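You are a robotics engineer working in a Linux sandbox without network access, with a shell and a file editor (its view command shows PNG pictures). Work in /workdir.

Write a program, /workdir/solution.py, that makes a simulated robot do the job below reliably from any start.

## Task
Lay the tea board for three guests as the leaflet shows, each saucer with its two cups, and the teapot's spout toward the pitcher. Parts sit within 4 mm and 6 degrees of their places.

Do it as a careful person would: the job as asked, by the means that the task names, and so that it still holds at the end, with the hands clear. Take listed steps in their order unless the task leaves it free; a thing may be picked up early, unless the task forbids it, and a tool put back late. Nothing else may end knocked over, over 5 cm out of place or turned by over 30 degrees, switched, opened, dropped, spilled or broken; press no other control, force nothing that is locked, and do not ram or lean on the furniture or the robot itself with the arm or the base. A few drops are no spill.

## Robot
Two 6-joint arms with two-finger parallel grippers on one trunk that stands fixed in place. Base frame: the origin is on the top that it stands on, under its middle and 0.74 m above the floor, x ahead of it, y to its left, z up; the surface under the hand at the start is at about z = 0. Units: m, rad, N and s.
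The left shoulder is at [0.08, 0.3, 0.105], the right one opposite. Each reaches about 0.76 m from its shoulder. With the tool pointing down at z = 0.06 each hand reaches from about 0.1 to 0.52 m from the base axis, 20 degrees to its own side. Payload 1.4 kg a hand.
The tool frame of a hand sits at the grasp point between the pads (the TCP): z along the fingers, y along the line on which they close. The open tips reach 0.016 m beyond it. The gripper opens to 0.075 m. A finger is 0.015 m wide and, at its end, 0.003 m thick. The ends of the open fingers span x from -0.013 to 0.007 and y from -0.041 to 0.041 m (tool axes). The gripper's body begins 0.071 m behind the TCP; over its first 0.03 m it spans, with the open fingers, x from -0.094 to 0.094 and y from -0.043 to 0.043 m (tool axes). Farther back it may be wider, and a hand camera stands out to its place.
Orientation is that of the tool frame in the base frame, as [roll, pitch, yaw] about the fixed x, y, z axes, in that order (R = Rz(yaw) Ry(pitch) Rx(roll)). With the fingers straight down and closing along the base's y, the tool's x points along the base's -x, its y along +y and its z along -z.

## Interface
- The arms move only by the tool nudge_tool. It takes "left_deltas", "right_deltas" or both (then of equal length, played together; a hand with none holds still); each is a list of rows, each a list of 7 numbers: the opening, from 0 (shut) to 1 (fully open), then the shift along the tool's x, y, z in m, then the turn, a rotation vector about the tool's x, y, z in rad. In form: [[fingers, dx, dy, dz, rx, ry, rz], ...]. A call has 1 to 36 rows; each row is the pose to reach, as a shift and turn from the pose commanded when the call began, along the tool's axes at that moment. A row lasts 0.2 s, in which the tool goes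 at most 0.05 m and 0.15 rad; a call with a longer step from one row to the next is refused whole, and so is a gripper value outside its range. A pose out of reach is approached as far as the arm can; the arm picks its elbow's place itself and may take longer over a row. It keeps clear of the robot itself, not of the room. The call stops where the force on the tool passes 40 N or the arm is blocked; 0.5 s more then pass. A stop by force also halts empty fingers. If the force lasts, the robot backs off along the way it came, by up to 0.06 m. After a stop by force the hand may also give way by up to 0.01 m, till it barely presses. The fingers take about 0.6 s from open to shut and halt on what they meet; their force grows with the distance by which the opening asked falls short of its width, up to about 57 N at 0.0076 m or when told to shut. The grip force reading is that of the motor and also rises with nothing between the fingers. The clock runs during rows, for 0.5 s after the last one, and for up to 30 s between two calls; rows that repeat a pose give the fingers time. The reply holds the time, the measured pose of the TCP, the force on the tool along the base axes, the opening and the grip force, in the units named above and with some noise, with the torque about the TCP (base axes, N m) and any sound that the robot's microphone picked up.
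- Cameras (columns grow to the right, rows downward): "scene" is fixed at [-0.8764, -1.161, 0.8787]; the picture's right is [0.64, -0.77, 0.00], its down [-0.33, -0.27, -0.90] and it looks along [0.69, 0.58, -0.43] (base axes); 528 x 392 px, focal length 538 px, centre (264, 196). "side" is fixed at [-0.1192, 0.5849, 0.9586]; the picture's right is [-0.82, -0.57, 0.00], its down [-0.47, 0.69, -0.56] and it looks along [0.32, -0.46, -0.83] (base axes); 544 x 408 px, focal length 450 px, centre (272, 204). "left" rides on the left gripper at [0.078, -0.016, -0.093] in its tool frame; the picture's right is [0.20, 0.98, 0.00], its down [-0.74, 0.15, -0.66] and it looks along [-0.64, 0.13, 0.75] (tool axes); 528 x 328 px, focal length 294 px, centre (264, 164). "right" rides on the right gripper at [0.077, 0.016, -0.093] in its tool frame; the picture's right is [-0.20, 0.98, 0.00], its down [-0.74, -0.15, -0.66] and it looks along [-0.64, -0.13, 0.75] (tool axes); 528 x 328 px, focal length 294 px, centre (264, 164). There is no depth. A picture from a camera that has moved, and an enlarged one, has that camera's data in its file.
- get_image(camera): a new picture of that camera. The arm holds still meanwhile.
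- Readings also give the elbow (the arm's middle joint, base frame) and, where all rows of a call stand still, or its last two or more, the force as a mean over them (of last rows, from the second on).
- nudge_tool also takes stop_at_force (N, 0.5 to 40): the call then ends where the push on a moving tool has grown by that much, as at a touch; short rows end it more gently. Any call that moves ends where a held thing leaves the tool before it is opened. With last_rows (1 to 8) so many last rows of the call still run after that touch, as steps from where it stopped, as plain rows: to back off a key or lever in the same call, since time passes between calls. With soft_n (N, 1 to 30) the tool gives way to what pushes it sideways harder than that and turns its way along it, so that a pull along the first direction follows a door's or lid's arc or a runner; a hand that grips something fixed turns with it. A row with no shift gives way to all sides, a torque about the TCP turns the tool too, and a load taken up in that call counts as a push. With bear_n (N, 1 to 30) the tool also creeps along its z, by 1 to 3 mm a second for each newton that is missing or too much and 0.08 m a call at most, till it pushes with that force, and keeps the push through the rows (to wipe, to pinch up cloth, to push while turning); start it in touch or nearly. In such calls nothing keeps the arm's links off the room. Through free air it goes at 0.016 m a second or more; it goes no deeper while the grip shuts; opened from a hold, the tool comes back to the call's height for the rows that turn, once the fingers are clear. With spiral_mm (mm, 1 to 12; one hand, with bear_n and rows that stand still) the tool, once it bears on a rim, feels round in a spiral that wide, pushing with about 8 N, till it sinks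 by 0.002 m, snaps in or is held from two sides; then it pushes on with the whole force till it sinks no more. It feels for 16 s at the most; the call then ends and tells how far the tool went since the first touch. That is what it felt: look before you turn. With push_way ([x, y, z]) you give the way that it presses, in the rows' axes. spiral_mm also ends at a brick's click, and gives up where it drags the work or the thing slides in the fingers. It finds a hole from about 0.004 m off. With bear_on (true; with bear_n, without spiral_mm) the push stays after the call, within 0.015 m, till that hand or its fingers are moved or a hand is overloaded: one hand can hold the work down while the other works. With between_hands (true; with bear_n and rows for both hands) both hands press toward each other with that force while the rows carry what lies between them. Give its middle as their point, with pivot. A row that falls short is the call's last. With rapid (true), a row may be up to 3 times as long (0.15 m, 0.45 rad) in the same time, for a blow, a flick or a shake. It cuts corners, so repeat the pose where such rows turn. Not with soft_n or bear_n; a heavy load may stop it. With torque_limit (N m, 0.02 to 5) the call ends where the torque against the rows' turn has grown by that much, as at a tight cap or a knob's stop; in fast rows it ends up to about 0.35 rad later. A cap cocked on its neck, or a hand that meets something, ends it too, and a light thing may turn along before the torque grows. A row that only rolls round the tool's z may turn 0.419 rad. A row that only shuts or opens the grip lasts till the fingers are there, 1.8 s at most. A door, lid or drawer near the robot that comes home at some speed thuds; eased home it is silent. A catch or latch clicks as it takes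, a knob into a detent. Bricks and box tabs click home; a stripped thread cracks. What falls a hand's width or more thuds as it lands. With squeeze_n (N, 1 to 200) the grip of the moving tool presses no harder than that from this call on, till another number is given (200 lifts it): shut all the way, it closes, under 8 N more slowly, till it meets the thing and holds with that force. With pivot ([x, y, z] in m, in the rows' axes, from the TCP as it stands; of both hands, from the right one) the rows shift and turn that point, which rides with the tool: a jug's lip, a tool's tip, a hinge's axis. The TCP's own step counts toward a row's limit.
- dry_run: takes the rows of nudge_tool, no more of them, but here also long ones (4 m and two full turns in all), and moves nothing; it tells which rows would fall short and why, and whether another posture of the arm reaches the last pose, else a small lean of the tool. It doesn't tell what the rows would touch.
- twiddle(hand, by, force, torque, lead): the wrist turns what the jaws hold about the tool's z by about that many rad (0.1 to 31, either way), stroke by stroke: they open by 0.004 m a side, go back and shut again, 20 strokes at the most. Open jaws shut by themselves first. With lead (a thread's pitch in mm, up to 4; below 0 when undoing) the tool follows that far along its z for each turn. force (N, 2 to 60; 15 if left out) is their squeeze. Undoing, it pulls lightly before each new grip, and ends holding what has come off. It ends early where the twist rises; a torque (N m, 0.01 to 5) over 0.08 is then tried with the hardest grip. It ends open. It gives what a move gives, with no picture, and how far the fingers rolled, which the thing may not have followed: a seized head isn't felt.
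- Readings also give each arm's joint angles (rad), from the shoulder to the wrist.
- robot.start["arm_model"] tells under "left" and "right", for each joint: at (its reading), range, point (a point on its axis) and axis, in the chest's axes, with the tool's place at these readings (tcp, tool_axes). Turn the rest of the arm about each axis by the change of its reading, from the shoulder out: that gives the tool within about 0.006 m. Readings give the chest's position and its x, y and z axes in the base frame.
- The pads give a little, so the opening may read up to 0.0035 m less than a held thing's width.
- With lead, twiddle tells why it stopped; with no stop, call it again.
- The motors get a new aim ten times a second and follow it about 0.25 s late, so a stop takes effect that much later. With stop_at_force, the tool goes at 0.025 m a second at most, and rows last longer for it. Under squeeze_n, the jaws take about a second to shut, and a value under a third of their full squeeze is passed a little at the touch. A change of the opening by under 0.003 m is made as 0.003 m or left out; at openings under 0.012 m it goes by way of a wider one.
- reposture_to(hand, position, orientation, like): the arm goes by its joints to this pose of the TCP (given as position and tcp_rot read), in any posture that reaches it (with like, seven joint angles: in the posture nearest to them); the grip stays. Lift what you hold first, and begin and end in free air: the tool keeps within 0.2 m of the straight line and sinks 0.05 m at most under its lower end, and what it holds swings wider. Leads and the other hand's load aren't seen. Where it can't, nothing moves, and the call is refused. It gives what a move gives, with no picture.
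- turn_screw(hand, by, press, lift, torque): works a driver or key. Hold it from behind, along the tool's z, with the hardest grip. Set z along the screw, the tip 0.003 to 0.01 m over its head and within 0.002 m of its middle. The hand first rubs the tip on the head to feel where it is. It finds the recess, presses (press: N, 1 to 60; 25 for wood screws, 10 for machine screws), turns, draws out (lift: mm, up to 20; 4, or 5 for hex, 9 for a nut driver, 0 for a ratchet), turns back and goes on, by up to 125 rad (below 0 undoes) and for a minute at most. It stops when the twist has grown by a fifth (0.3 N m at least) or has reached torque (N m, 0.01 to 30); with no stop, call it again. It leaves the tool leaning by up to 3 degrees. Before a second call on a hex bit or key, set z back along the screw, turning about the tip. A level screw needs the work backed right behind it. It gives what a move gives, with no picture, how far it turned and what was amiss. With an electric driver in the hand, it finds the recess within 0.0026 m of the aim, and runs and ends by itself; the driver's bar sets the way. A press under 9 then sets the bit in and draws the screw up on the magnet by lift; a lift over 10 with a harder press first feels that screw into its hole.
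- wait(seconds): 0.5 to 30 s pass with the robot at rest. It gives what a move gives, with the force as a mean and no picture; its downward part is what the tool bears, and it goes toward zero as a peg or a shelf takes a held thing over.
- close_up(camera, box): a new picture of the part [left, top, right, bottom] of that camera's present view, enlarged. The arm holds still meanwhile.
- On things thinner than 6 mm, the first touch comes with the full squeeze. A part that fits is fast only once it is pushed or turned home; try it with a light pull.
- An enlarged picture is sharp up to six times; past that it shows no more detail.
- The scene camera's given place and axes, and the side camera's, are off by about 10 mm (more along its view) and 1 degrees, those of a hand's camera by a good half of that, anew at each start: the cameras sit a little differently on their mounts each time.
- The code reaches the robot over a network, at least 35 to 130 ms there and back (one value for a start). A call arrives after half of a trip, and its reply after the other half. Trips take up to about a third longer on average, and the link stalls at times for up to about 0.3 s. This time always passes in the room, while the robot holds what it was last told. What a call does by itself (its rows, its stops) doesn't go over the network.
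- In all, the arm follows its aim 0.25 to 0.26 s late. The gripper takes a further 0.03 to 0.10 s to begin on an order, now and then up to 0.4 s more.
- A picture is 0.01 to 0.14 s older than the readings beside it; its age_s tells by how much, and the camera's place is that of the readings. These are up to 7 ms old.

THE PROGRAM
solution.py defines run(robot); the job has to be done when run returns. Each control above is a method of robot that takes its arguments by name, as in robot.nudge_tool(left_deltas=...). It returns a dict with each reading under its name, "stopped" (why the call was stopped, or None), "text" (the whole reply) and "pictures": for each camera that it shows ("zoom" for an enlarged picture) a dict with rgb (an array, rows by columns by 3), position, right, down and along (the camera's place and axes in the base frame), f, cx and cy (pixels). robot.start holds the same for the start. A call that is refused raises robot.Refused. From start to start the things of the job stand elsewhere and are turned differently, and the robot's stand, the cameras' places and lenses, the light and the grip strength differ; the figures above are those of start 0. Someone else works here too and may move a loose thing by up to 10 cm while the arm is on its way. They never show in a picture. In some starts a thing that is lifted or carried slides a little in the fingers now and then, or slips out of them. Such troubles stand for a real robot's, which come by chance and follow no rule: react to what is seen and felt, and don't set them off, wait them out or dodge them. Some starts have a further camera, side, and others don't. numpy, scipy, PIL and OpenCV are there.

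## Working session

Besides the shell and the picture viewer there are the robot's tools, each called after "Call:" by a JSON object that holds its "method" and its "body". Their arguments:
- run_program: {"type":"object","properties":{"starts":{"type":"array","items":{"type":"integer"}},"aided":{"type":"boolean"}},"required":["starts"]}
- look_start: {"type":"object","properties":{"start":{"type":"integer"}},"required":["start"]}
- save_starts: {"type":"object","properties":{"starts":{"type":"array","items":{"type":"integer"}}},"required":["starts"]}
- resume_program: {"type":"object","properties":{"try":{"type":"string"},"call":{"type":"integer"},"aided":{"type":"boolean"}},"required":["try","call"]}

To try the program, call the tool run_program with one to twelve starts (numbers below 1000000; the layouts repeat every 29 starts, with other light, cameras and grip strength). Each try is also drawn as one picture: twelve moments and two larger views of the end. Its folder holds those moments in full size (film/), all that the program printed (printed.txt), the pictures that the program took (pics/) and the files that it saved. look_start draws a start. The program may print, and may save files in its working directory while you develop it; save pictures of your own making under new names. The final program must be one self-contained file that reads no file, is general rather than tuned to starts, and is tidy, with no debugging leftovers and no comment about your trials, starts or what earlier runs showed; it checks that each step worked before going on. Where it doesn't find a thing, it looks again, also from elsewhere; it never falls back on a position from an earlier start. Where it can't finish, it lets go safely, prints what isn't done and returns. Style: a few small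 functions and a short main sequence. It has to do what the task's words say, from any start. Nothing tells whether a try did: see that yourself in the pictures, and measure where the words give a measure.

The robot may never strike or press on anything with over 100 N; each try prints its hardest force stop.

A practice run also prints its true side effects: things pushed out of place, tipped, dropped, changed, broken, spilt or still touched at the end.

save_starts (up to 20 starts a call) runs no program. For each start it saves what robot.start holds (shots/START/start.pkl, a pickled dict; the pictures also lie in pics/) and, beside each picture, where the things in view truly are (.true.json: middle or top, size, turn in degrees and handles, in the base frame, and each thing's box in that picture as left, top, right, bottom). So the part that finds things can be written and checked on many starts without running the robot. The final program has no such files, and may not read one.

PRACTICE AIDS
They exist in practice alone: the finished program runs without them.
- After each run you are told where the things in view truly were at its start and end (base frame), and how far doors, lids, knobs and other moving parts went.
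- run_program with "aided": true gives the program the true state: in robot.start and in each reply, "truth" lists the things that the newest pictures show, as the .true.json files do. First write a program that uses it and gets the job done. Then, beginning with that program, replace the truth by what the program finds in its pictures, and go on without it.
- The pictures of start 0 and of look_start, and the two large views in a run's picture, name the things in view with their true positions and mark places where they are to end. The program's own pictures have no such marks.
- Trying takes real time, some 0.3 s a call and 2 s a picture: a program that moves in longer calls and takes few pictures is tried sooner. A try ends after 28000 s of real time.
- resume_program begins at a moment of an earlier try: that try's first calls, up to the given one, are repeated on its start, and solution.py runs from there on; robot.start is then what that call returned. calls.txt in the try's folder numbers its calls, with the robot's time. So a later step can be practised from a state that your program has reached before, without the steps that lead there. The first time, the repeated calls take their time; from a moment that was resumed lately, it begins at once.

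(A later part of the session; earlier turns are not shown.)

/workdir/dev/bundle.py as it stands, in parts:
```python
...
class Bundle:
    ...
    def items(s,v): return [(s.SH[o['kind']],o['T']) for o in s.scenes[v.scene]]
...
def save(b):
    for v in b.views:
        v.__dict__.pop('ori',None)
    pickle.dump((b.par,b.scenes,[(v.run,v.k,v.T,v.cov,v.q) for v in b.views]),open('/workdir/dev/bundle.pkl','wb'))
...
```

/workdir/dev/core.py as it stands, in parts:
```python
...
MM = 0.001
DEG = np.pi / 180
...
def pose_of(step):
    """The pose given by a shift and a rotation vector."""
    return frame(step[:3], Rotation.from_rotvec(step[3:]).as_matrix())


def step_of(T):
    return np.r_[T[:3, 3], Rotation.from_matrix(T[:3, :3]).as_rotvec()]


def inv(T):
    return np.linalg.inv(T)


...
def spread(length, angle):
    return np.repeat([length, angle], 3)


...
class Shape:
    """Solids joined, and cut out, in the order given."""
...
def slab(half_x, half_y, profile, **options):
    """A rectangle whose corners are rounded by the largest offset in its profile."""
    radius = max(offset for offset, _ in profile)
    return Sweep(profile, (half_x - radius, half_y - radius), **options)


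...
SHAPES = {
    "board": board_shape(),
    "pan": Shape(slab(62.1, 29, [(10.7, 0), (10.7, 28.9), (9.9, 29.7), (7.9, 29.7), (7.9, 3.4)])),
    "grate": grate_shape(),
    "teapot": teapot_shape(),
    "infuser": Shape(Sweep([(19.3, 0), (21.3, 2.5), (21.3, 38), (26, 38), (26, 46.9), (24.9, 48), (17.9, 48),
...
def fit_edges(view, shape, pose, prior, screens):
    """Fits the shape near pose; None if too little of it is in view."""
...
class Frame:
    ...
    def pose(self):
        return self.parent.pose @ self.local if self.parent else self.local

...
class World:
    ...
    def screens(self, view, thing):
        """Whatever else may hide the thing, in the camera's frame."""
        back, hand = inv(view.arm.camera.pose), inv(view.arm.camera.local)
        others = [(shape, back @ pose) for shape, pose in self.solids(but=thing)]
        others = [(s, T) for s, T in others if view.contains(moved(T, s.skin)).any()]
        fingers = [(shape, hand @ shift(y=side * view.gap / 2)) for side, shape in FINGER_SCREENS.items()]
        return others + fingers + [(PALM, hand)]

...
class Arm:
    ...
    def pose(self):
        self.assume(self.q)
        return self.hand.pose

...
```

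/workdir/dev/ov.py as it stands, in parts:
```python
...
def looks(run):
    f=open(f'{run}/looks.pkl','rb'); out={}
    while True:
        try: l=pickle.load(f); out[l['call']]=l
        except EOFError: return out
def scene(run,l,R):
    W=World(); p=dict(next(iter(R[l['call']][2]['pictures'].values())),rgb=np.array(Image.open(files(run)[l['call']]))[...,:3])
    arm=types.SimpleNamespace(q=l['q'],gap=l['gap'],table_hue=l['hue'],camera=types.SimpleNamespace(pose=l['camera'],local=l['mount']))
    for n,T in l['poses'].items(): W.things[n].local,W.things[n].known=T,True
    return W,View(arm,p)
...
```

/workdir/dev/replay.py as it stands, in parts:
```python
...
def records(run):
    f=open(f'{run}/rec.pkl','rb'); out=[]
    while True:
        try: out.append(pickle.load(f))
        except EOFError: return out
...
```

```bash
cd /workdir/dev; cat > tr.py <<'EOF'
"""tr.py run first last word...: calls with the truth of things"""
from replay import *
np.set_printoptions(precision=1,suppress=True,linewidth=200)
R=records('/workdir/runs/'+sys.argv[1])
for k in range(int(sys.argv[2]),int(sys.argv[3])+1):
    n,kw,r=R[k]; T=[t for t in r.get('truth',[]) if any(w in t['name'] for w in sys.argv[4:])]; s=''
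    for h in('left','right'):
        if h+'_deltas' in kw: s=f"{len(kw[h+'_deltas'])} {np.array(kw[h+'_deltas'][-1])*[1,1e3,1e3,1e3,57,57,57]} p{np.array(r[h+'_position'])*1e3} F{np.array(r[h+'_ft_force'])} g{r[h+'_finger_gap']*1e3:.1f}"
    print(k,s or n,*[f"{t['name'].split()[-1]}{[round(c*1e3) for c in t['centre']]} y{t['yaw']:.0f} t{t['tilt']} z{[round(c*1e3) for c in t['foot_top_z']]}" for t in T] if n=='get_image' else '')
EOF
python tr.py 021_start1 44 96 pan
```

```text
44 get_image pan[219, -392, 15] y138 t0 z[0, 30]
45 4 [ 1.  -3.2  0.2 24.6  0.3  0.  -0.5] p[ 215.4 -397.4   34. ] F[ 1.2 -0.4  1.1] g73.9
46 2 [0. 0. 0. 0. 0. 0. 0.] p[ 215.8 -397.6   33.7] F[-0.2  1.3  0.2] g57.6
47 2 [  0.   -2.6   0.  -14.8   0.   -0.    0. ] p[ 216.2 -396.9   47.5] F[-1.4 -0.7 -3.2] g57.6
48 25 [   0.    39.2  381.   -52.8  -23.    -4.4 -128.6] p[420.1 -71.2  75.7] F[-0.4 -0.4  0. ] g57.6
49 get_image pan[417, -77, 56] y-91 t1 z[40, 73]
50 2 [ 0.   0.2 -0.1 12.  -0.8 -0.8 -0.9] p[421.3 -70.   64.1] F[ 0.3 -0.4  1.4] g57.6
51 get_image pan[418, -76, 44] y-90 t0 z[29, 60]
52 1 [ 0.  -1.1  1.6  1.9  0.3  0.1 -0. ] p[419.9 -67.8  60.1] F[ 3.4  2.3 -0.4] g57.6
53 1 [ 0.   0.3  0.3 -2.3  0.2  0.2  0. ] p[419.  -68.6  61.6] F[4.1 2.1 0. ] g57.6
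54 3 [ 0.   1.8 -0.6 10.7  0.  -0.   0.2] p[419.8 -69.   52.8] F[-3.4 -2.3 -1.3] g57.6
55 3 [ 0.   1.5  0.3 12.1 -0.1  0.1  0. ] p[419.9 -68.8  44.4] F[1.5 1.1 8.7] g57.6
56 2 [ 0.   0.5  0.   3.   0.  -0.   0. ] p[420.  -69.3  43.9] F[ 2.1  1.5 11. ] g57.6
57 2 [1. 0. 0. 0. 0. 0. 0.] p[425.6 -67.1  44.4] F[ 2.3  2.  11.5] g71.4
58 5 [  1.   11.4  -0.6 -59.7   0.    0.   -0. ] p[422.1 -89.7  92.5] F[-2.5 -1.  -1.9] g71.7
59 get_image pan[418, -75, 23] y-90 t0 z[8, 38]
60 2 [  1.    7.8   1.6 -11.7  -0.   -4.    0.7] p[420.3 -99.  103.1] F[3.4 1.9 1.1] g71.7
61 get_image pan[418, -75, 23] y-90 t0 z[8, 38]
62 3 [ 1.  -5.1 -0.2 33.5 -0.4  0.2  0.1] p[419.8 -85.1  73.9] F[-4.3 -2.  -2.5] g71.7
63 get_image pan[418, -75, 23] y-90 t0 z[8, 38]
64 4 [ 1.  -5.  -0.4 29.1 -0.2 -0.2  0. ] p[421.1 -74.7  47.9] F[ 0.1 -0.4  0.9] g71.7
65 1 [ 1.  -1.2  1.3  1.   0.1  0.   0.1] p[419.5 -73.6  46.6] F[2.9 0.7 1.1] g71.7
66 2 [0. 0. 0. 0. 0. 0. 0.] p[419.8 -73.2  45.5] F[-0.2  0.2  0.3] g57.6
67 3 [  0.   -7.9   0.4 -31.   -0.   -0.   -0. ] p[418.8 -73.   74.7] F[ 1.   0.7 -1.7] g57.6
68 2 [ 0.  -1.9 -0.9  0.7  0.8 -0.9 -0.3] p[418.8 -72.5  75.5] F[ 4.   3.2 -0.2] g57.6
69 get_image pan[417, -74, 52] y-90 t0 z[37, 68]
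70 2 [ 0.   2.5 -0.4  8.9 -0.3  0.2 -0.4] p[418.9 -71.5  68.5] F[-1.7 -0.7 -0.4] g57.6
71 get_image pan[417, -73, 46] y-90 t0 z[31, 62]
72 2 [ 0.   2.1 -0.1  3.  -0.2  0.2  0. ] p[419.5 -72.6  65.7] F[-1.   0.2  0. ] g57.6
73 3 [ 0.   3.3  0.4 11.7 -0.2  0.2 -0.1] p[418.  -74.4  54.4] F[-0.2 -1.6  2.2] g57.6
74 3 [ 0.   1.2 -1.2 11.   0.2 -0.2 -0. ] p[418.6 -75.   49.1] F[ 1.  -1.3 14.8] g57.6
75 1 [ 0.   0.7 -0.   2.9 -0.   0.   0. ] p[418.5 -74.6  48. ] F[-0.9 -1.8 16.1] g57.6
76 2 [1. 0. 0. 0. 0. 0. 0.] p[418.9 -73.9  45.1] F[ 0.  -0.2  2.5] g71.7
77 5 [  1.   10.2   0.2 -59.4  -0.   -0.   -0. ] p[418.5 -97.1  97.3] F[ 3.6  3.1 -0.1] g71.7
78 get_image pan[417, -75, 31] y-90 t8 z[8, 55]
79 3 [  1.    8.5  -1.2 -13.6  -0.3  -7.6   1.1] p[ 419.  -110.   109.4] F[3.8 2.5 0.8] g71.7
80 get_image pan[417, -75, 31] y-90 t8 z[8, 55]
81 3 [ 1.  -5.8 -1.2 36.3  0.1 -0.4 -0.1] p[420.8 -90.2  79. ] F[0.3 0.1 1.1] g71.7
82 get_image pan[417, -75, 31] y-90 t8 z[8, 55]
83 4 [ 1.  -2.9  2.1 26.5  0.2 -0.2  0. ] p[419.  -78.1  56.4] F[-1.4 -1.   1.3] g71.7
84 2 [0. 0. 0. 0. 0. 0. 0.] p[418.9 -78.7  53.9] F[-1.6 -0.6 -0.7] g57.6
85 3 [  0.  -11.9   0.8 -29.7   0.   -0.   -0. ] p[418.  -77.1  84.6] F[ 1.9  0.6 -2.5] g57.6
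86 2 [ 0.  -0.5 -1.5 10.3  1.   6.9 -1.1] p[419.1 -73.3  78.7] F[-0.2  0.1  0.1] g57.6
87 get_image pan[417, -72, 55] y-89 t2 z[38, 72]
88 2 [ 0.   4.4 -0.3 10.6 -1.1  1.4  0.3] p[419.9 -74.2  66.5] F[-4.3 -2.9 -2.7] g57.6
89 get_image pan[417, -73, 43] y-90 t0 z[27, 58]
90 1 [ 0.   0.7  0.5  0.   0.1  0.1 -0.3] p[419.  -75.3  65.7] F[ 2.9  1.5 -0.1] g57.6
91 3 [ 0.   2.2 -0.6 10.6  0.1 -0.3 -0.2] p[419.4 -76.1  54.4] F[1.1 1.1 0.5] g57.6
92 3 [ 0.   1.2 -0.1  9.5  0.1 -0.1  0. ] p[419.5 -75.   47. ] F[0.3 1.6 1.2] g57.6
93 2 [1. 0. 0. 0. 0. 0. 0.] p[419.8 -75.   46.6] F[-2.4 -1.6 -1.2] g71.7
94 5 [  1.   10.    0.3 -59.4  -0.    0.    0. ] p[419.7 -98.3  99.4] F[ 0.6  0.7 -2.1] g71.7
95 get_image pan[418, -74, 23] y-89 t0 z[8, 38]
96 10 [  1.  253.   74.4 -51.3  -1.   29.9  -3.8] p[ 354.9 -357.3   91.1] F[ 0.6 -0.7  0.3] g71.7
```

```bash
cd /workdir/dev; python tr.py 021_start2 304 323 brush block; python tr.py 021_start2 208 236 block;  python tr.py 021_start1 265 278 scoop block; python tr.py 021_start2 265 277 scoop block
```

```text
304 get_image block[417, 240, 39] y90 t0 z[14, 64] brush[183, 61, 6] y149 t90 z[0, 12]
305 4 [ 0.3 -9.9  1.4 25.8 -0.3  0.3  0. ] p[192.8  77.9  22.1] F[-4.  -5.8 12.9] g24.3
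306 2 [ 0.3 -1.7 -0.1  3.3  0.  -0.4 -0.2] p[192.4  79.7  20.9] F[-4.9 -9.5 18.6] g24.3
307 2 [ 0.3 -2.4  1.2  1.6  0.4 -0.3 -0.3] p[192.6  79.2  20.9] F[-7.6 -8.8 19.1] g24.5
308 2 [0. 0. 0. 0. 0. 0. 0.] p[194.5  83.9  21.1] F[-2.6 -5.  12. ] g11.5
309 2 [  0.    6.9  -0.1 -13.3  -0.   -0.   -0. ] p[195.4  79.6  26.1] F[-0.7  0.  -1.6] g11.5
310 27 [   0.   255.4   84.8   14.9  -41.1  -50.9 -121.6] p[390.2 237.9 113.7] F[-0.3  0.1  0.2] g11.5
311 get_image block[417, 240, 39] y90 t0 z[14, 64] brush[398, 237, 134] y-89 t1 z[69, 199]
312 2 [ 0.   0.1  3.6  1.9  0.6 -0.5  1.2] p[391.6 241.7 111.3] F[ 0.1 -1.1 -0.5] g11.5
313 get_image block[417, 240, 39] y90 t0 z[14, 64] brush[399, 240, 131] y-91 t0 z[66, 196]
314 2 [ 0.  -0.2  0.4  1.1  0.7 -3.3  0.8] p[393.1 241.6 111.2] F[ 2.3 -0.1  0.7] g11.5
315 3 [ 0.  10.8  0.2  4.7 -0.  -0.3  0.1] p[397.7 240.8 107.3] F[-2.   0.6  3.8] g11.5
316 2 [  0.  -11.1   0.   -4.6  -0.    0.   -0. ] p[394.7 241.6 112.3] F[ 0.2 -0.1 -2.8] g11.5
317 2 [ 0.   1.1  0.1 -1.5 -0.   0.6  0. ] p[393.6 242.8 112.2] F[ 0.1 -0.7 -2.3] g11.5
318 get_image block[417, 240, 39] y90 t0 z[14, 64] brush[400, 241, 132] y-92 t3 z[67, 198]
319 2 [ 0.   0.9 -0.7  0.9  0.4 -1.6  0.5] p[392.  241.9 110.5] F[ 2.9 -0.4  0.5] g11.5
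320 2 [ 0.  -1.2  0.2  1.7  0.1 -0.6 -0.1] p[393.2 242.4 109.6] F[-0.9  0.9  0.7] g11.5
321 1 [ 0.  -1.5 -0.4  0.3  0.2 -0.  -0. ] p[394.1 242.  109.9] F[-1.7  0.3 -0.1] g11.5
322 3 [ 0.   9.8 -0.2  4.  -0.2  0.2  0. ] p[397.7 240.5 107.2] F[-1.5  1.5  1.5] g11.5
323 2 [  0.  -11.2   0.1  -4.4  -0.    0.   -0. ] p[396.  241.5 113.2] F[ 0.4 -0.9 -2.2] g11.5
208 get_image block[268, -226, 25] y-41 t0 z[0, 50]
209 3 [ 0.6 -1.6  2.9 16.7 -0.8  0.5  0.1] p[ 257.6 -237.1   62.3] F[-2.8  5.1 -0.8] g47.8
210 2 [ 0.6  2.9  0.3  2.5 -0.2  0.2 -0.1] p[ 259.4 -238.2   57.7] F[-2.8  2.4 -1.8] g47.8
211 2 [0. 0. 0. 0. 0. 0. 0.] p[ 260.2 -238.1   56.7] F[-2.8  3.5  0.4] g29.0
212 2 [  0.  -12.3  -0.   -8.6   0.    0.    0. ] p[ 261.3 -239.    72.3] F[-4.1  4.4 -2.1] g29.0
213 30 [   0.   250.3 -194.9 -392.1 -107.4    1.   -74.7] p[423.2 239.2  75.5] F[0.5 0.1 1.4] g29.0
214 get_image block[403, 238, 59] y89 t1 z[33, 84]
215 2 [ 0.  -4.   1.8 12.4 -0.4 -1.6  0.2] p[434.4 239.6  70. ] F[-2.9  1.5 -0.9] g29.0
216 get_image block[415, 238, 53] y90 t0 z[28, 78]
217 2 [ 0.  -1.6  1.5  0.8 -0.2 -1.4  0.7] p[437.2 240.7  71.8] F[ 1.8 -0.3  0.1] g29.0
218 1 [ 0.   2.   0.2 -0.6  0.1  0.4  0.1] p[435.9 240.5  70.5] F[ 0.1  0.7 -2.5] g29.0
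219 1 [ 0.   0.6  0.4 -0.3  0.1  0.3 -0. ] p[435.9 239.6  70.3] F[ 0.1  0.7 -1.2] g29.0
220 1 [ 0.   0.7  1.3 -0.5  0.   0.4 -0.1] p[436.7 242.2  71.3] F[-1.9 -0.7 -0.8] g29.0
221 1 [ 0.   2.2 -1.4 -0.7  0.1  0.1  0.1] p[434.3 242.   69.7] F[ 1.3 -0.5 -1.3] g29.0
222 3 [ 0.   9.4 -1.4  6.8  0.1 -0.   0.1] p[437.2 240.   63.3] F[ 0.2 -0.3  3.3] g29.0
223 2 [  0.  -10.1   0.2  -6.5   0.    0.    0. ] p[434.6 239.7  70.8] F[ 0.3  0.1 -3.1] g29.0
224 1 [ 0.   0.8  1.1  0.  -0.1  0.  -0.1] p[434.6 241.   70.4] F[-0.4 -1.1 -1.3] g29.0
225 get_image block[414, 240, 55] y89 t3 z[28, 82]
226 2 [ 0.   1.9 -0.6  3.3  0.5 -0.2 -0.2] p[434.9 241.6  66.8] F[ 0.1  0.5 -0.2] g29.0
227 2 [ 0.  -0.7 -1.2  1.1 -0.  -0.6 -0.1] p[435.5 239.1  65.6] F[0.6 0.9 0.9] g29.0
228 1 [ 0.  -1.1  1.2 -0.  -0.1  0.4 -0.2] p[436.5 240.9  66.9] F[-2.6  0.  -0.7] g29.0
229 1 [ 0.   0.6 -0.7 -0.2  0.1  0.3  0. ] p[436.7 239.3  68.2] F[-1.9  1.2 -2.2] g29.0
230 1 [ 0.   1.9  0.9  0.3 -0.   0.  -0.1] p[435.7 240.6  66.2] F[ 1.  -0.8  1.5] g29.0
231 3 [ 0.   9.3 -0.5  6.5  0.2 -0.1 -0.1] p[438.2 241.3  58.4] F[-0.3  0.1  2.7] g29.0
232 3 [ 0.   7.9 -1.3  2.3  0.1  0.9  0.2] p[439.6 239.4  54.7] F[-3.2  1.1  3.6] g29.0
233 2 [0.6 0.  0.  0.  0.  0.  0. ] p[437.2 240.   50.9] F[-1.1 -0.5  0.6] g44.0
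234 4 [  0.6  -1.7   0.1 -51.    0.   -0.    0. ] p[396.1 239.   79.7] F[2.4 0.4 0. ] g44.0
235 get_image block[417, 240, 45] y88 t11 z[14, 76]
236 7 [  0.6 -38.4   3.1 -27.3  -1.   41.3  -1.7] p[394.1 243.4 125.5] F[-3.9  0.3 -2.2] g47.0
265 2 [  0.    8.8   0.1 -12.2  -0.   -0.    0. ] p[286.4 161.6  34.5] F[ 3.6  0.  -1.5] g11.5
266 25 [   0.   132.5 -155.3  -21.1   15.8  -73.7   83.3] p[419.5  41.  124.1] F[ 0.8 -2.3  1.6] g11.5
267 get_image block[417, 39, 39] y90 t0 z[14, 64] scoop[430, 41, 143] y-90 t0 z[74, 212]
268 2 [ 0.   2.3 -2.   7.1  0.3 -0.6  0.2] p[424.   37.7 120.8] F[-1.1  0.9  1.8] g11.5
269 get_image block[417, 39, 39] y90 t0 z[14, 64] scoop[434, 37, 140] y-91 t1 z[71, 210]
270 2 [ 0.   3.7  1.5  2.5 -0.4 -0.9  0. ] p[424.   38.4 115.6] F[ 0.  -0.1  1.1] g11.5
271 2 [ 0.  -0.5  0.8 -0.7 -0.3 -0.5 -0.1] p[423.9  38.6 114.9] F[ 2.1 -1.7  1. ] g11.5
272 3 [ 0.   8.4  0.4  5.5 -0.  -0.2 -0.1] p[425.   38.4 109.5] F[-1.1 -0.2  2.6] g11.5
273 2 [ 0.   2.5 -0.   1.7  0.  -0.  -0. ] p[424.3  39.4 104.2] F[-0.7  0.8  1. ] g11.5
274 3 [ 0.   9.  -0.5  5.1  0.4  0.3  0.1] p[423.2  38.4  94.1] F[ 0.1 -0.3  1.8] g11.5
275 2 [0.5 0.  0.  0.  0.  0.  0. ] p[422.9  37.5  93.3] F[-1.1  2.2 -0.4] g36.5
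276 4 [  0.5  -1.5   0.3 -51.3   0.    0.   -0. ] p[382.2  37.8 122. ] F[ 0.9 -1.3 -0.6] g36.5
277 get_image block[418, 40, 39] y90 t0 z[14, 64] scoop[437, 40, 93] y-90 t2 z[24, 162]
278 21 [  0.  -60.5  10.9  -6.   42.1  15.8 138.6] p[411.8  52.1 177.2] F[-2.5  2.7 -2.3] g0.0
265 2 [  0.    8.8  -2.2 -12.    0.   -0.    0. ] p[544.7 147.6  19.6] F[ 0.2 -0.2 -1. ] g11.5
266 22 [   0.    -4.   107.7 -144.7    8.7  -63.1   92.6] p[424.3 237.6 122.7] F[ 0.9 -0.5  1.4] g11.5
267 get_image block[418, 240, 39] y90 t0 z[14, 64] scoop[432, 238, 146] y-88 t0 z[77, 215]
268 2 [0.  6.2 2.7 7.  2.3 0.1 1.2] p[426.2 241.4 113.8] F[-0.4 -0.7  1. ] g11.5
269 get_image block[418, 240, 39] y90 t0 z[14, 64] scoop[434, 240, 138] y-91 t0 z[69, 207]
270 2 [0.  0.9 0.1 0.9 0.4 0.8 0.1] p[427.2 241.2 111.3] F[ 2.  -0.2  1. ] g11.5
271 1 [ 0.  -0.4  0.2 -1.4  0.1  0.3 -0.2] p[426.8 241.2 112.3] F[-2.7 -0.4 -0.8] g11.5
272 3 [ 0.   9.3  0.1  6.4 -0.2  0.   0.1] p[426.8 240.8 101.4] F[1.2 0.5 1. ] g11.5
273 3 [ 0.   9.5  0.2  6.5 -0.1 -0.  -0.1] p[426.2 240.6  90.6] F[-0.3 -0.1  0.9] g11.5
274 2 [0.5 0.  0.  0.  0.  0.  0. ] p[426.  240.8  89.6] F[-0.8 -0.2  1.2] g36.5
275 4 [  0.5  -0.9   0.  -52.1   0.   -0.   -0. ] p[384.9 241.9 122.6] F[2.  1.3 0. ] g36.5
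276 get_image block[417, 240, 39] y90 t0 z[14, 64] scoop[434, 239, 93] y-90 t0 z[24, 162]
277 18 [   0.5  147.3  358.4 -408.5   -9.5   90.2   12.5] p[-13.9 616.5 254.5] F[-0.1 -1.5 -1.3] g36.5
```

```bash
cd /workdir/dev; export OMP_NUM_THREADS=1 OPENBLAS_NUM_THREADS=1; sed -n 1,16p ../runs/021_start1/log.txt | cut -c1-250; grep -A8 "^\[307 " ../runs/021_start2/log.txt | cut -c1-250; python ov.py 021_start1 51 59; cp a.png a0.png; python ov.py 021_start2 311 313; python - <<'EOF'
from PIL import Image; import numpy as np
Image.fromarray(np.vstack([np.array(Image.open(f)) for f in ('a0.png','a.png')])).save('a.png')
EOF
```

```text
      see board:153/0.92/0.9/5 board:560/0.89/0.7/11 board:699/0.85/1.0/2 board:788/0.86/0.9/9 board:335/0.87/1.0/11 board:764/0.81/0.8/9 board:230/0.88/0.9/7 board:976/0.87/0.7/3 board:327/0.87/0.8/2 gtc:89/0.95/0.9/0 gtc:97/0.90/1.0/1 gtc:103/0.98/
[40 58s] PLAN pan 0.8 right tilt 10 10 at [ 212.9 -390.6   -0. ] 
      see board:61/0.98/0.7/0 teapot:134/0.88/1.0/1 pan:421/0.84/0.9/2 grate:420/0.81/1.0/2 pitcher:121/0.87/0.9/5<W2.5:0.78/7[-3.3 -1.4 -1.2  1.5 -0.2 -6.9]> block:147/0.83/1.0/4
      see teapot:64/0.84/1.0/2 pan:485/0.80/0.8/4 grate:383/0.85/1.0/3 pitcher:53/0.89/0.9/10 block:145/0.78/1.0/1<W2.5:0.76/6[-0.4 -3.9 -1.3 -0.1  0.3 -1.4]>
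[45 87s] grasp [-0.2 -0.9 -0.3  0.1 -0.1  0. ]
      see board:551/0.94/0.3/2<W2.5:0.93/11[0.3 0.1 1.9 0.3 0.5 0.1]> scoop:153/0.98/0.7/7 pan:492/0.80/0.5/2 brush:34/0.96/0.7/0
      see board:600/0.92/0.4/5 scoop:155/0.97/0.7/7 pan:491/0.79/0.5/0 brush:29/0.94/0.4/0
[53 100s] lower [-0.5 -0.2 19.4 -0.  -0.   0.2] F [4.1 2.1 0. ] gap 57.6
[56 103s] release [ 0.7 -1.1  2.   0.  -0.2 -0.3] F [ 2.1  1.5 11. ] gap 57.6
      see board:769/0.93/0.6/8 scoop:130/0.96/1.0/3 pan:450/0.78/0.4/4 brush:47/0.90/0.8/1
[59 105s] PUT pan [ 2.3  0.4  2.4  0.  -0.8 -0.5]
[59 105s] PLAN pan 0.8 right tilt 14 15 at [416.5 -75.7  10.5] 
      see board:746/0.92/0.6/3 scoop:123/0.95/1.0/1 pan:428/0.83/0.2/1<W2.5:0.82/6[ 1.8 -0.8  2.2 -0.7 -0.4  0. ]> brush:46/0.85/0.8/2 gs:31/0.96/0.8/4
      see board:719/0.95/0.5/7 scoop:125/0.96/1.0/3 pan:487/0.78/0.3/1<W2.5:0.75/5[-2.5 -0.1 -2.7 -0.1  0.4  0.2]> brush:52/0.81/0.7/3
[65 111s] grasp [-0.3 -0.1 -0.8 -0.   0.1 -0.2]
      see board:499/0.95/0.4/6 scoop:178/0.98/0.8/5 pan:509/0.79/0.4/2 brush:25/0.95/0.6/0
[307 466s] grasp [ 0.1  1.5  2.5  0.8 -0.2 -0.2]
      see teapot:122/0.94/1.0/3 scoop:24/0.84/0.3/1 brush:93/0.89/0.4/15 block:116/0.96/1.0/2 infuser:62/0.96/0.1/3
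      see teapot:126/0.91/1.0/1 scoop:39/1.00/0.3/2 brush:95/0.89/0.5/10 block:108/0.88/0.9/0 infuser:59/0.96/0.1/2
[314 479s] lower [-0.  -0.3 43.2 -0.1  0.3 -0. ] F [ 2.3 -0.1  0.7] gap 11.5
[315 480s] blocked [ 6.3 -1.3 40.  -0.5 -2.  -0. ] F [-2.   0.6  3.8] gap 11.5
      see teapot:114/0.90/1.0/2 scoop:45/0.96/0.3/0 brush:95/0.89/0.5/4 block:108/0.89/1.0/2 infuser:59/0.86/0.1/3
[321 485s] lower [ 0.2 -0.1 42.1 -0.1 -0.2 -0.2] F [-1.7  0.3 -0.1] gap 11.5
[322 486s] blocked [ 4.8 -1.7 39.9 -0.4 -1.5 -0.1] F [-1.5  1.5  1.5] gap 11.5
      see teapot:114/0.91/1.0/0 scoop:50/0.98/0.3/1 brush:96/0.91/0.5/2 block:104/0.88/1.0/3 infuser:45/0.92/0.1/1
```

View /workdir/dev/a.png

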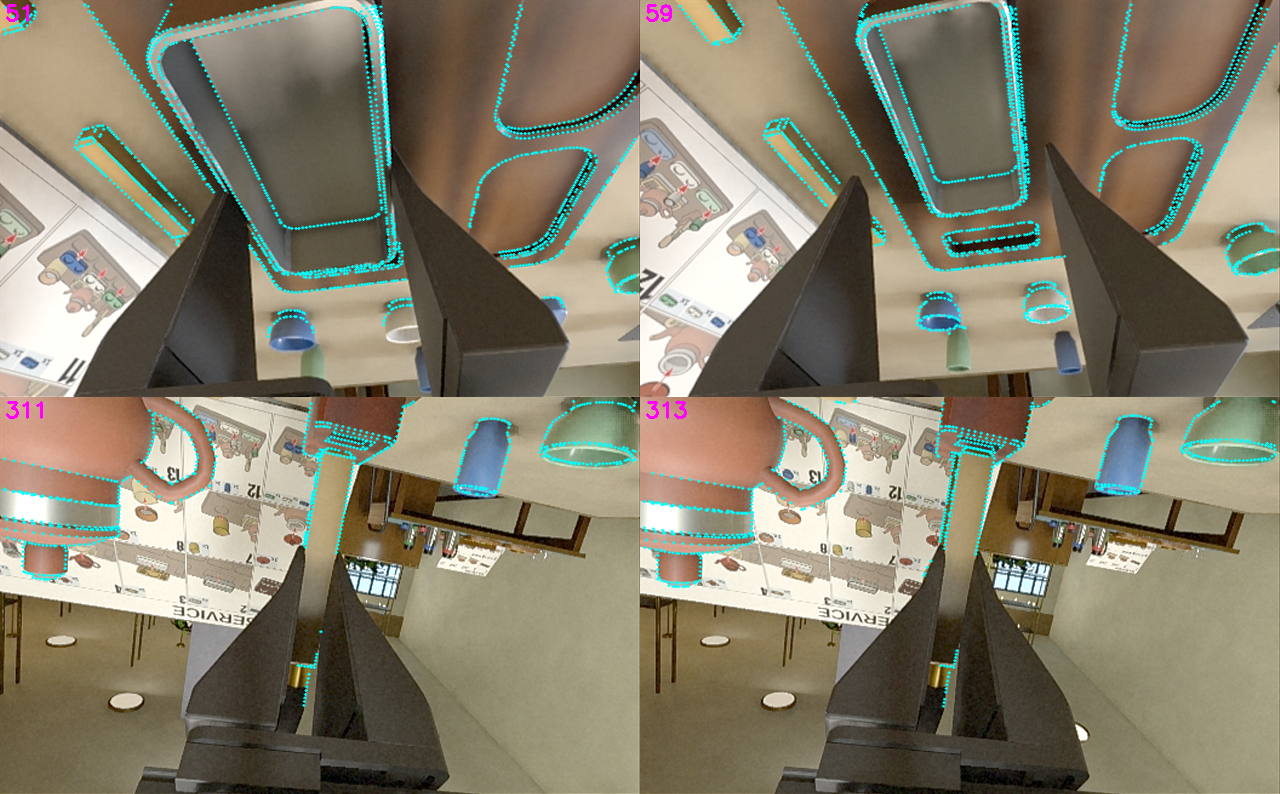

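```bash
cd /workdir/dev; export OMP_NUM_THREADS=1 OPENBLAS_NUM_THREADS=1; python ov.py 021_start1 63r:pan 63:pan 44r:pan 44:pan
```

```text
(no output)
```

View /workdir/dev/a.png

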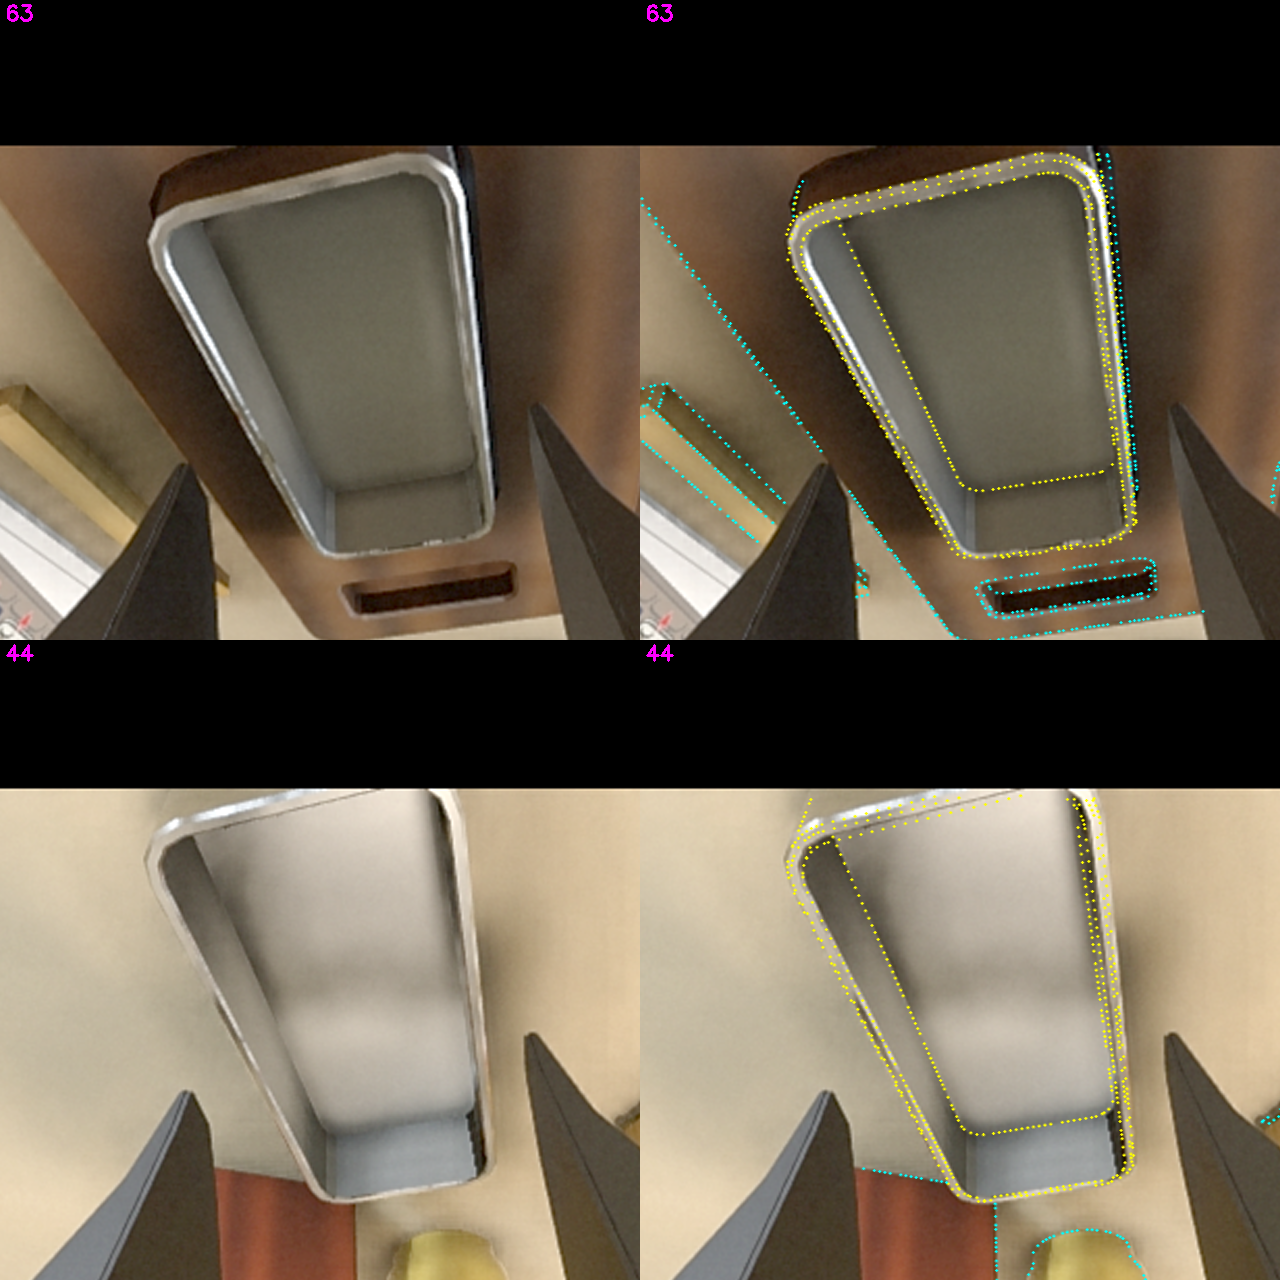

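```bash
cd /workdir/dev; export OMP_NUM_THREADS=1 OPENBLAS_NUM_THREADS=1; cat > t14.py <<'EOF'
from ov import *
import core; core.note=lambda *a:None
np.set_printoptions(precision=1,suppress=True,linewidth=200)
V={'old':SHAPES['pan'],
'round':Shape(slab(62.1,29,[(10.7,0),(10.7,28.7),(10.5,29.3),(10.1,29.6),(9.6,29.7),(9,29.7),(8.5,29.6),(8.1,29.3),(7.9,28.7),(7.9,3.4)])),
'square':Shape(slab(62,29,[(10.7,0),(10.7,29.4),(7.9,29.4),(7.9,3.4)])),
'half':Shape(slab(62.1,29,[(10.7,0),(10.7,28.7),(10.5,29.3),(10.1,29.6),(9.6,29.7),(7.9,29.7),(7.9,3.4)]))}
rng=np.random.default_rng(0)
for run,calls in (('021_start1',(59,61,63,95)),('021_start2',(60,62,64,79)),('018_start1',(67,))):
    run='/workdir/runs/'+run; L=looks(run); R=records(run)
    for c in calls:
        if c not in L: continue
        W,v=scene(run,L[c],R); back=inv(v.arm.camera.pose); b,t=W.things['board'],W.things['pan']
        f=fit_edges(v,b.shape,back@b.pose,np.diag(spread(1*MM,.005)**2),W.screens(v,b)); T=back@b.pose@pose_of(f.step)@t.seat; S=W.screens(v,t); out=[]
        for n,sh in V.items():
            F=[]
            for k in range(6):
                p=rng.standard_normal(6)*spread(1*MM,.7*DEG); g=fit_edges(v,sh,T@pose_of(p),np.diag(spread(2.5*MM,2*DEG)**2),S); F.append(np.r_[step_of(pose_of(p)@pose_of(g.step))[:3]/MM,g.hits*10])
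            out.append(f'{n} {np.mean(F,0)} {np.linalg.norm(np.std(F,0)[:3]):.1f}')
        print(c,*out)
EOF
python t14.py
```

```text
59 old [1.9 0.3 2.  7.8] 0.7 round [2.  0.2 2.2 8. ] 0.4 square [1.7 0.4 1.2 8.2] 0.7 half [1.1 0.4 1.1 8.1] 1.4
61 old [1.7 0.5 1.5 8.2] 1.5 round [1.7 0.4 1.3 8.2] 2.3 square [0.8 0.8 0.  8.3] 1.3 half [0.9 0.7 0.3 8.3] 1.4
63 old [1.9 0.5 1.6 7.9] 0.5 round [2.  0.4 1.6 7.6] 0.1 square [1.8 0.5 1.1 8.2] 0.1 half [1.9 0.5 1.3 8.2] 1.0
95 old [0.7 0.2 1.4 8.2] 0.7 round [ 2.1 -0.4  2.7  8.1] 1.7 square [ 1.3 -0.   1.7  8.1] 0.2 half [ 1.3 -0.1  2.   8.5] 1.8
60 old [-1.  -0.9  0.5  8.6] 0.4 round [-0.8 -0.9  0.   8.5] 1.0 square [-0.9 -0.9  0.1  8.9] 0.3 half [-1.6 -1.   0.7  8.8] 0.3
62 old [-1.  -0.9  0.7  8.5] 0.5 round [-1.1 -0.9  0.9  8.7] 0.1 square [-0.8 -0.8  0.2  9. ] 0.1 half [-1.2 -0.8  0.7  8.8] 0.6
64 old [-0.3 -0.8 -0.1  8. ] 0.5 round [-0.2 -0.8 -0.4  8.2] 0.3 square [-0.2 -0.7 -0.7  9. ] 0.0 half [-0.3 -0.8 -0.3  8.3] 0.5
79 old [-1.1 -1.1  1.   8.2] 0.3 round [-0.9 -1.1  0.9  8.3] 0.2 square [-0.2 -0.8  0.1  8.9] 0.1 half [-1.  -1.   0.8  8.7] 0.1
67 old [ 1.8 -0.4  1.3  7.9] 0.7 round [ 1.  -0.4  1.1  7.7] 1.5 square [ 1.  -0.4  1.   7.9] 1.3 half [ 1.  -0.3  1.1  7.8] 1.0
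```

```bash
cd /workdir/dev; ls; wc -l src/*
```

```text
a.png
a0.png
a1.png
a2.png
a3.png
b.png
base.py
bun2.pkl
bun2.py
bun3.py
bun4.py
bundle.pkl
bundle.py
c.png
cams.pkl
col0.pkl
col1.pkl
core.py
data.py
e1.py
e2.py
ed.py
f1.pkl
f2.pkl
fit.py
geo.py
hooks.py
init.pkl
kin.py
kin2.py
kin3.py
kinerr.pkl
mk.py
mont.py
o1.txt
o2.txt
ov.py
poses
probe_env.py
probe_scan.py
probe_servo.py
probe_zoom.py
replay.py
s1.py
s10.py
s2.py
s3.py
s4.py
s5.py
s6.py
s7.py
s8.py
s9.py
scene0.png
scene18.png
scene27.png
scene9.png
shp.py
src
src_ctx5
t1.py
t10.py
t11.py
t12.py
t13.py
t14.py
t2.py
t3.py
t4.py
t5.py
t6.py
t7.py
t8.py
t9.py
tab.py
top.py
tr.py
zv.py
   93 src/p1_math.py
  208 src/p2_shapes.py
   74 src/p2b_models.py
   42 src/p3_kin.py
  171 src/p4_vision.py
  106 src/p5_filter.py
  444 src/p6_world.py
  141 src/p7_arm.py
  213 src/p8_plan.py
  264 src/p9_job.py
 1756 total
```

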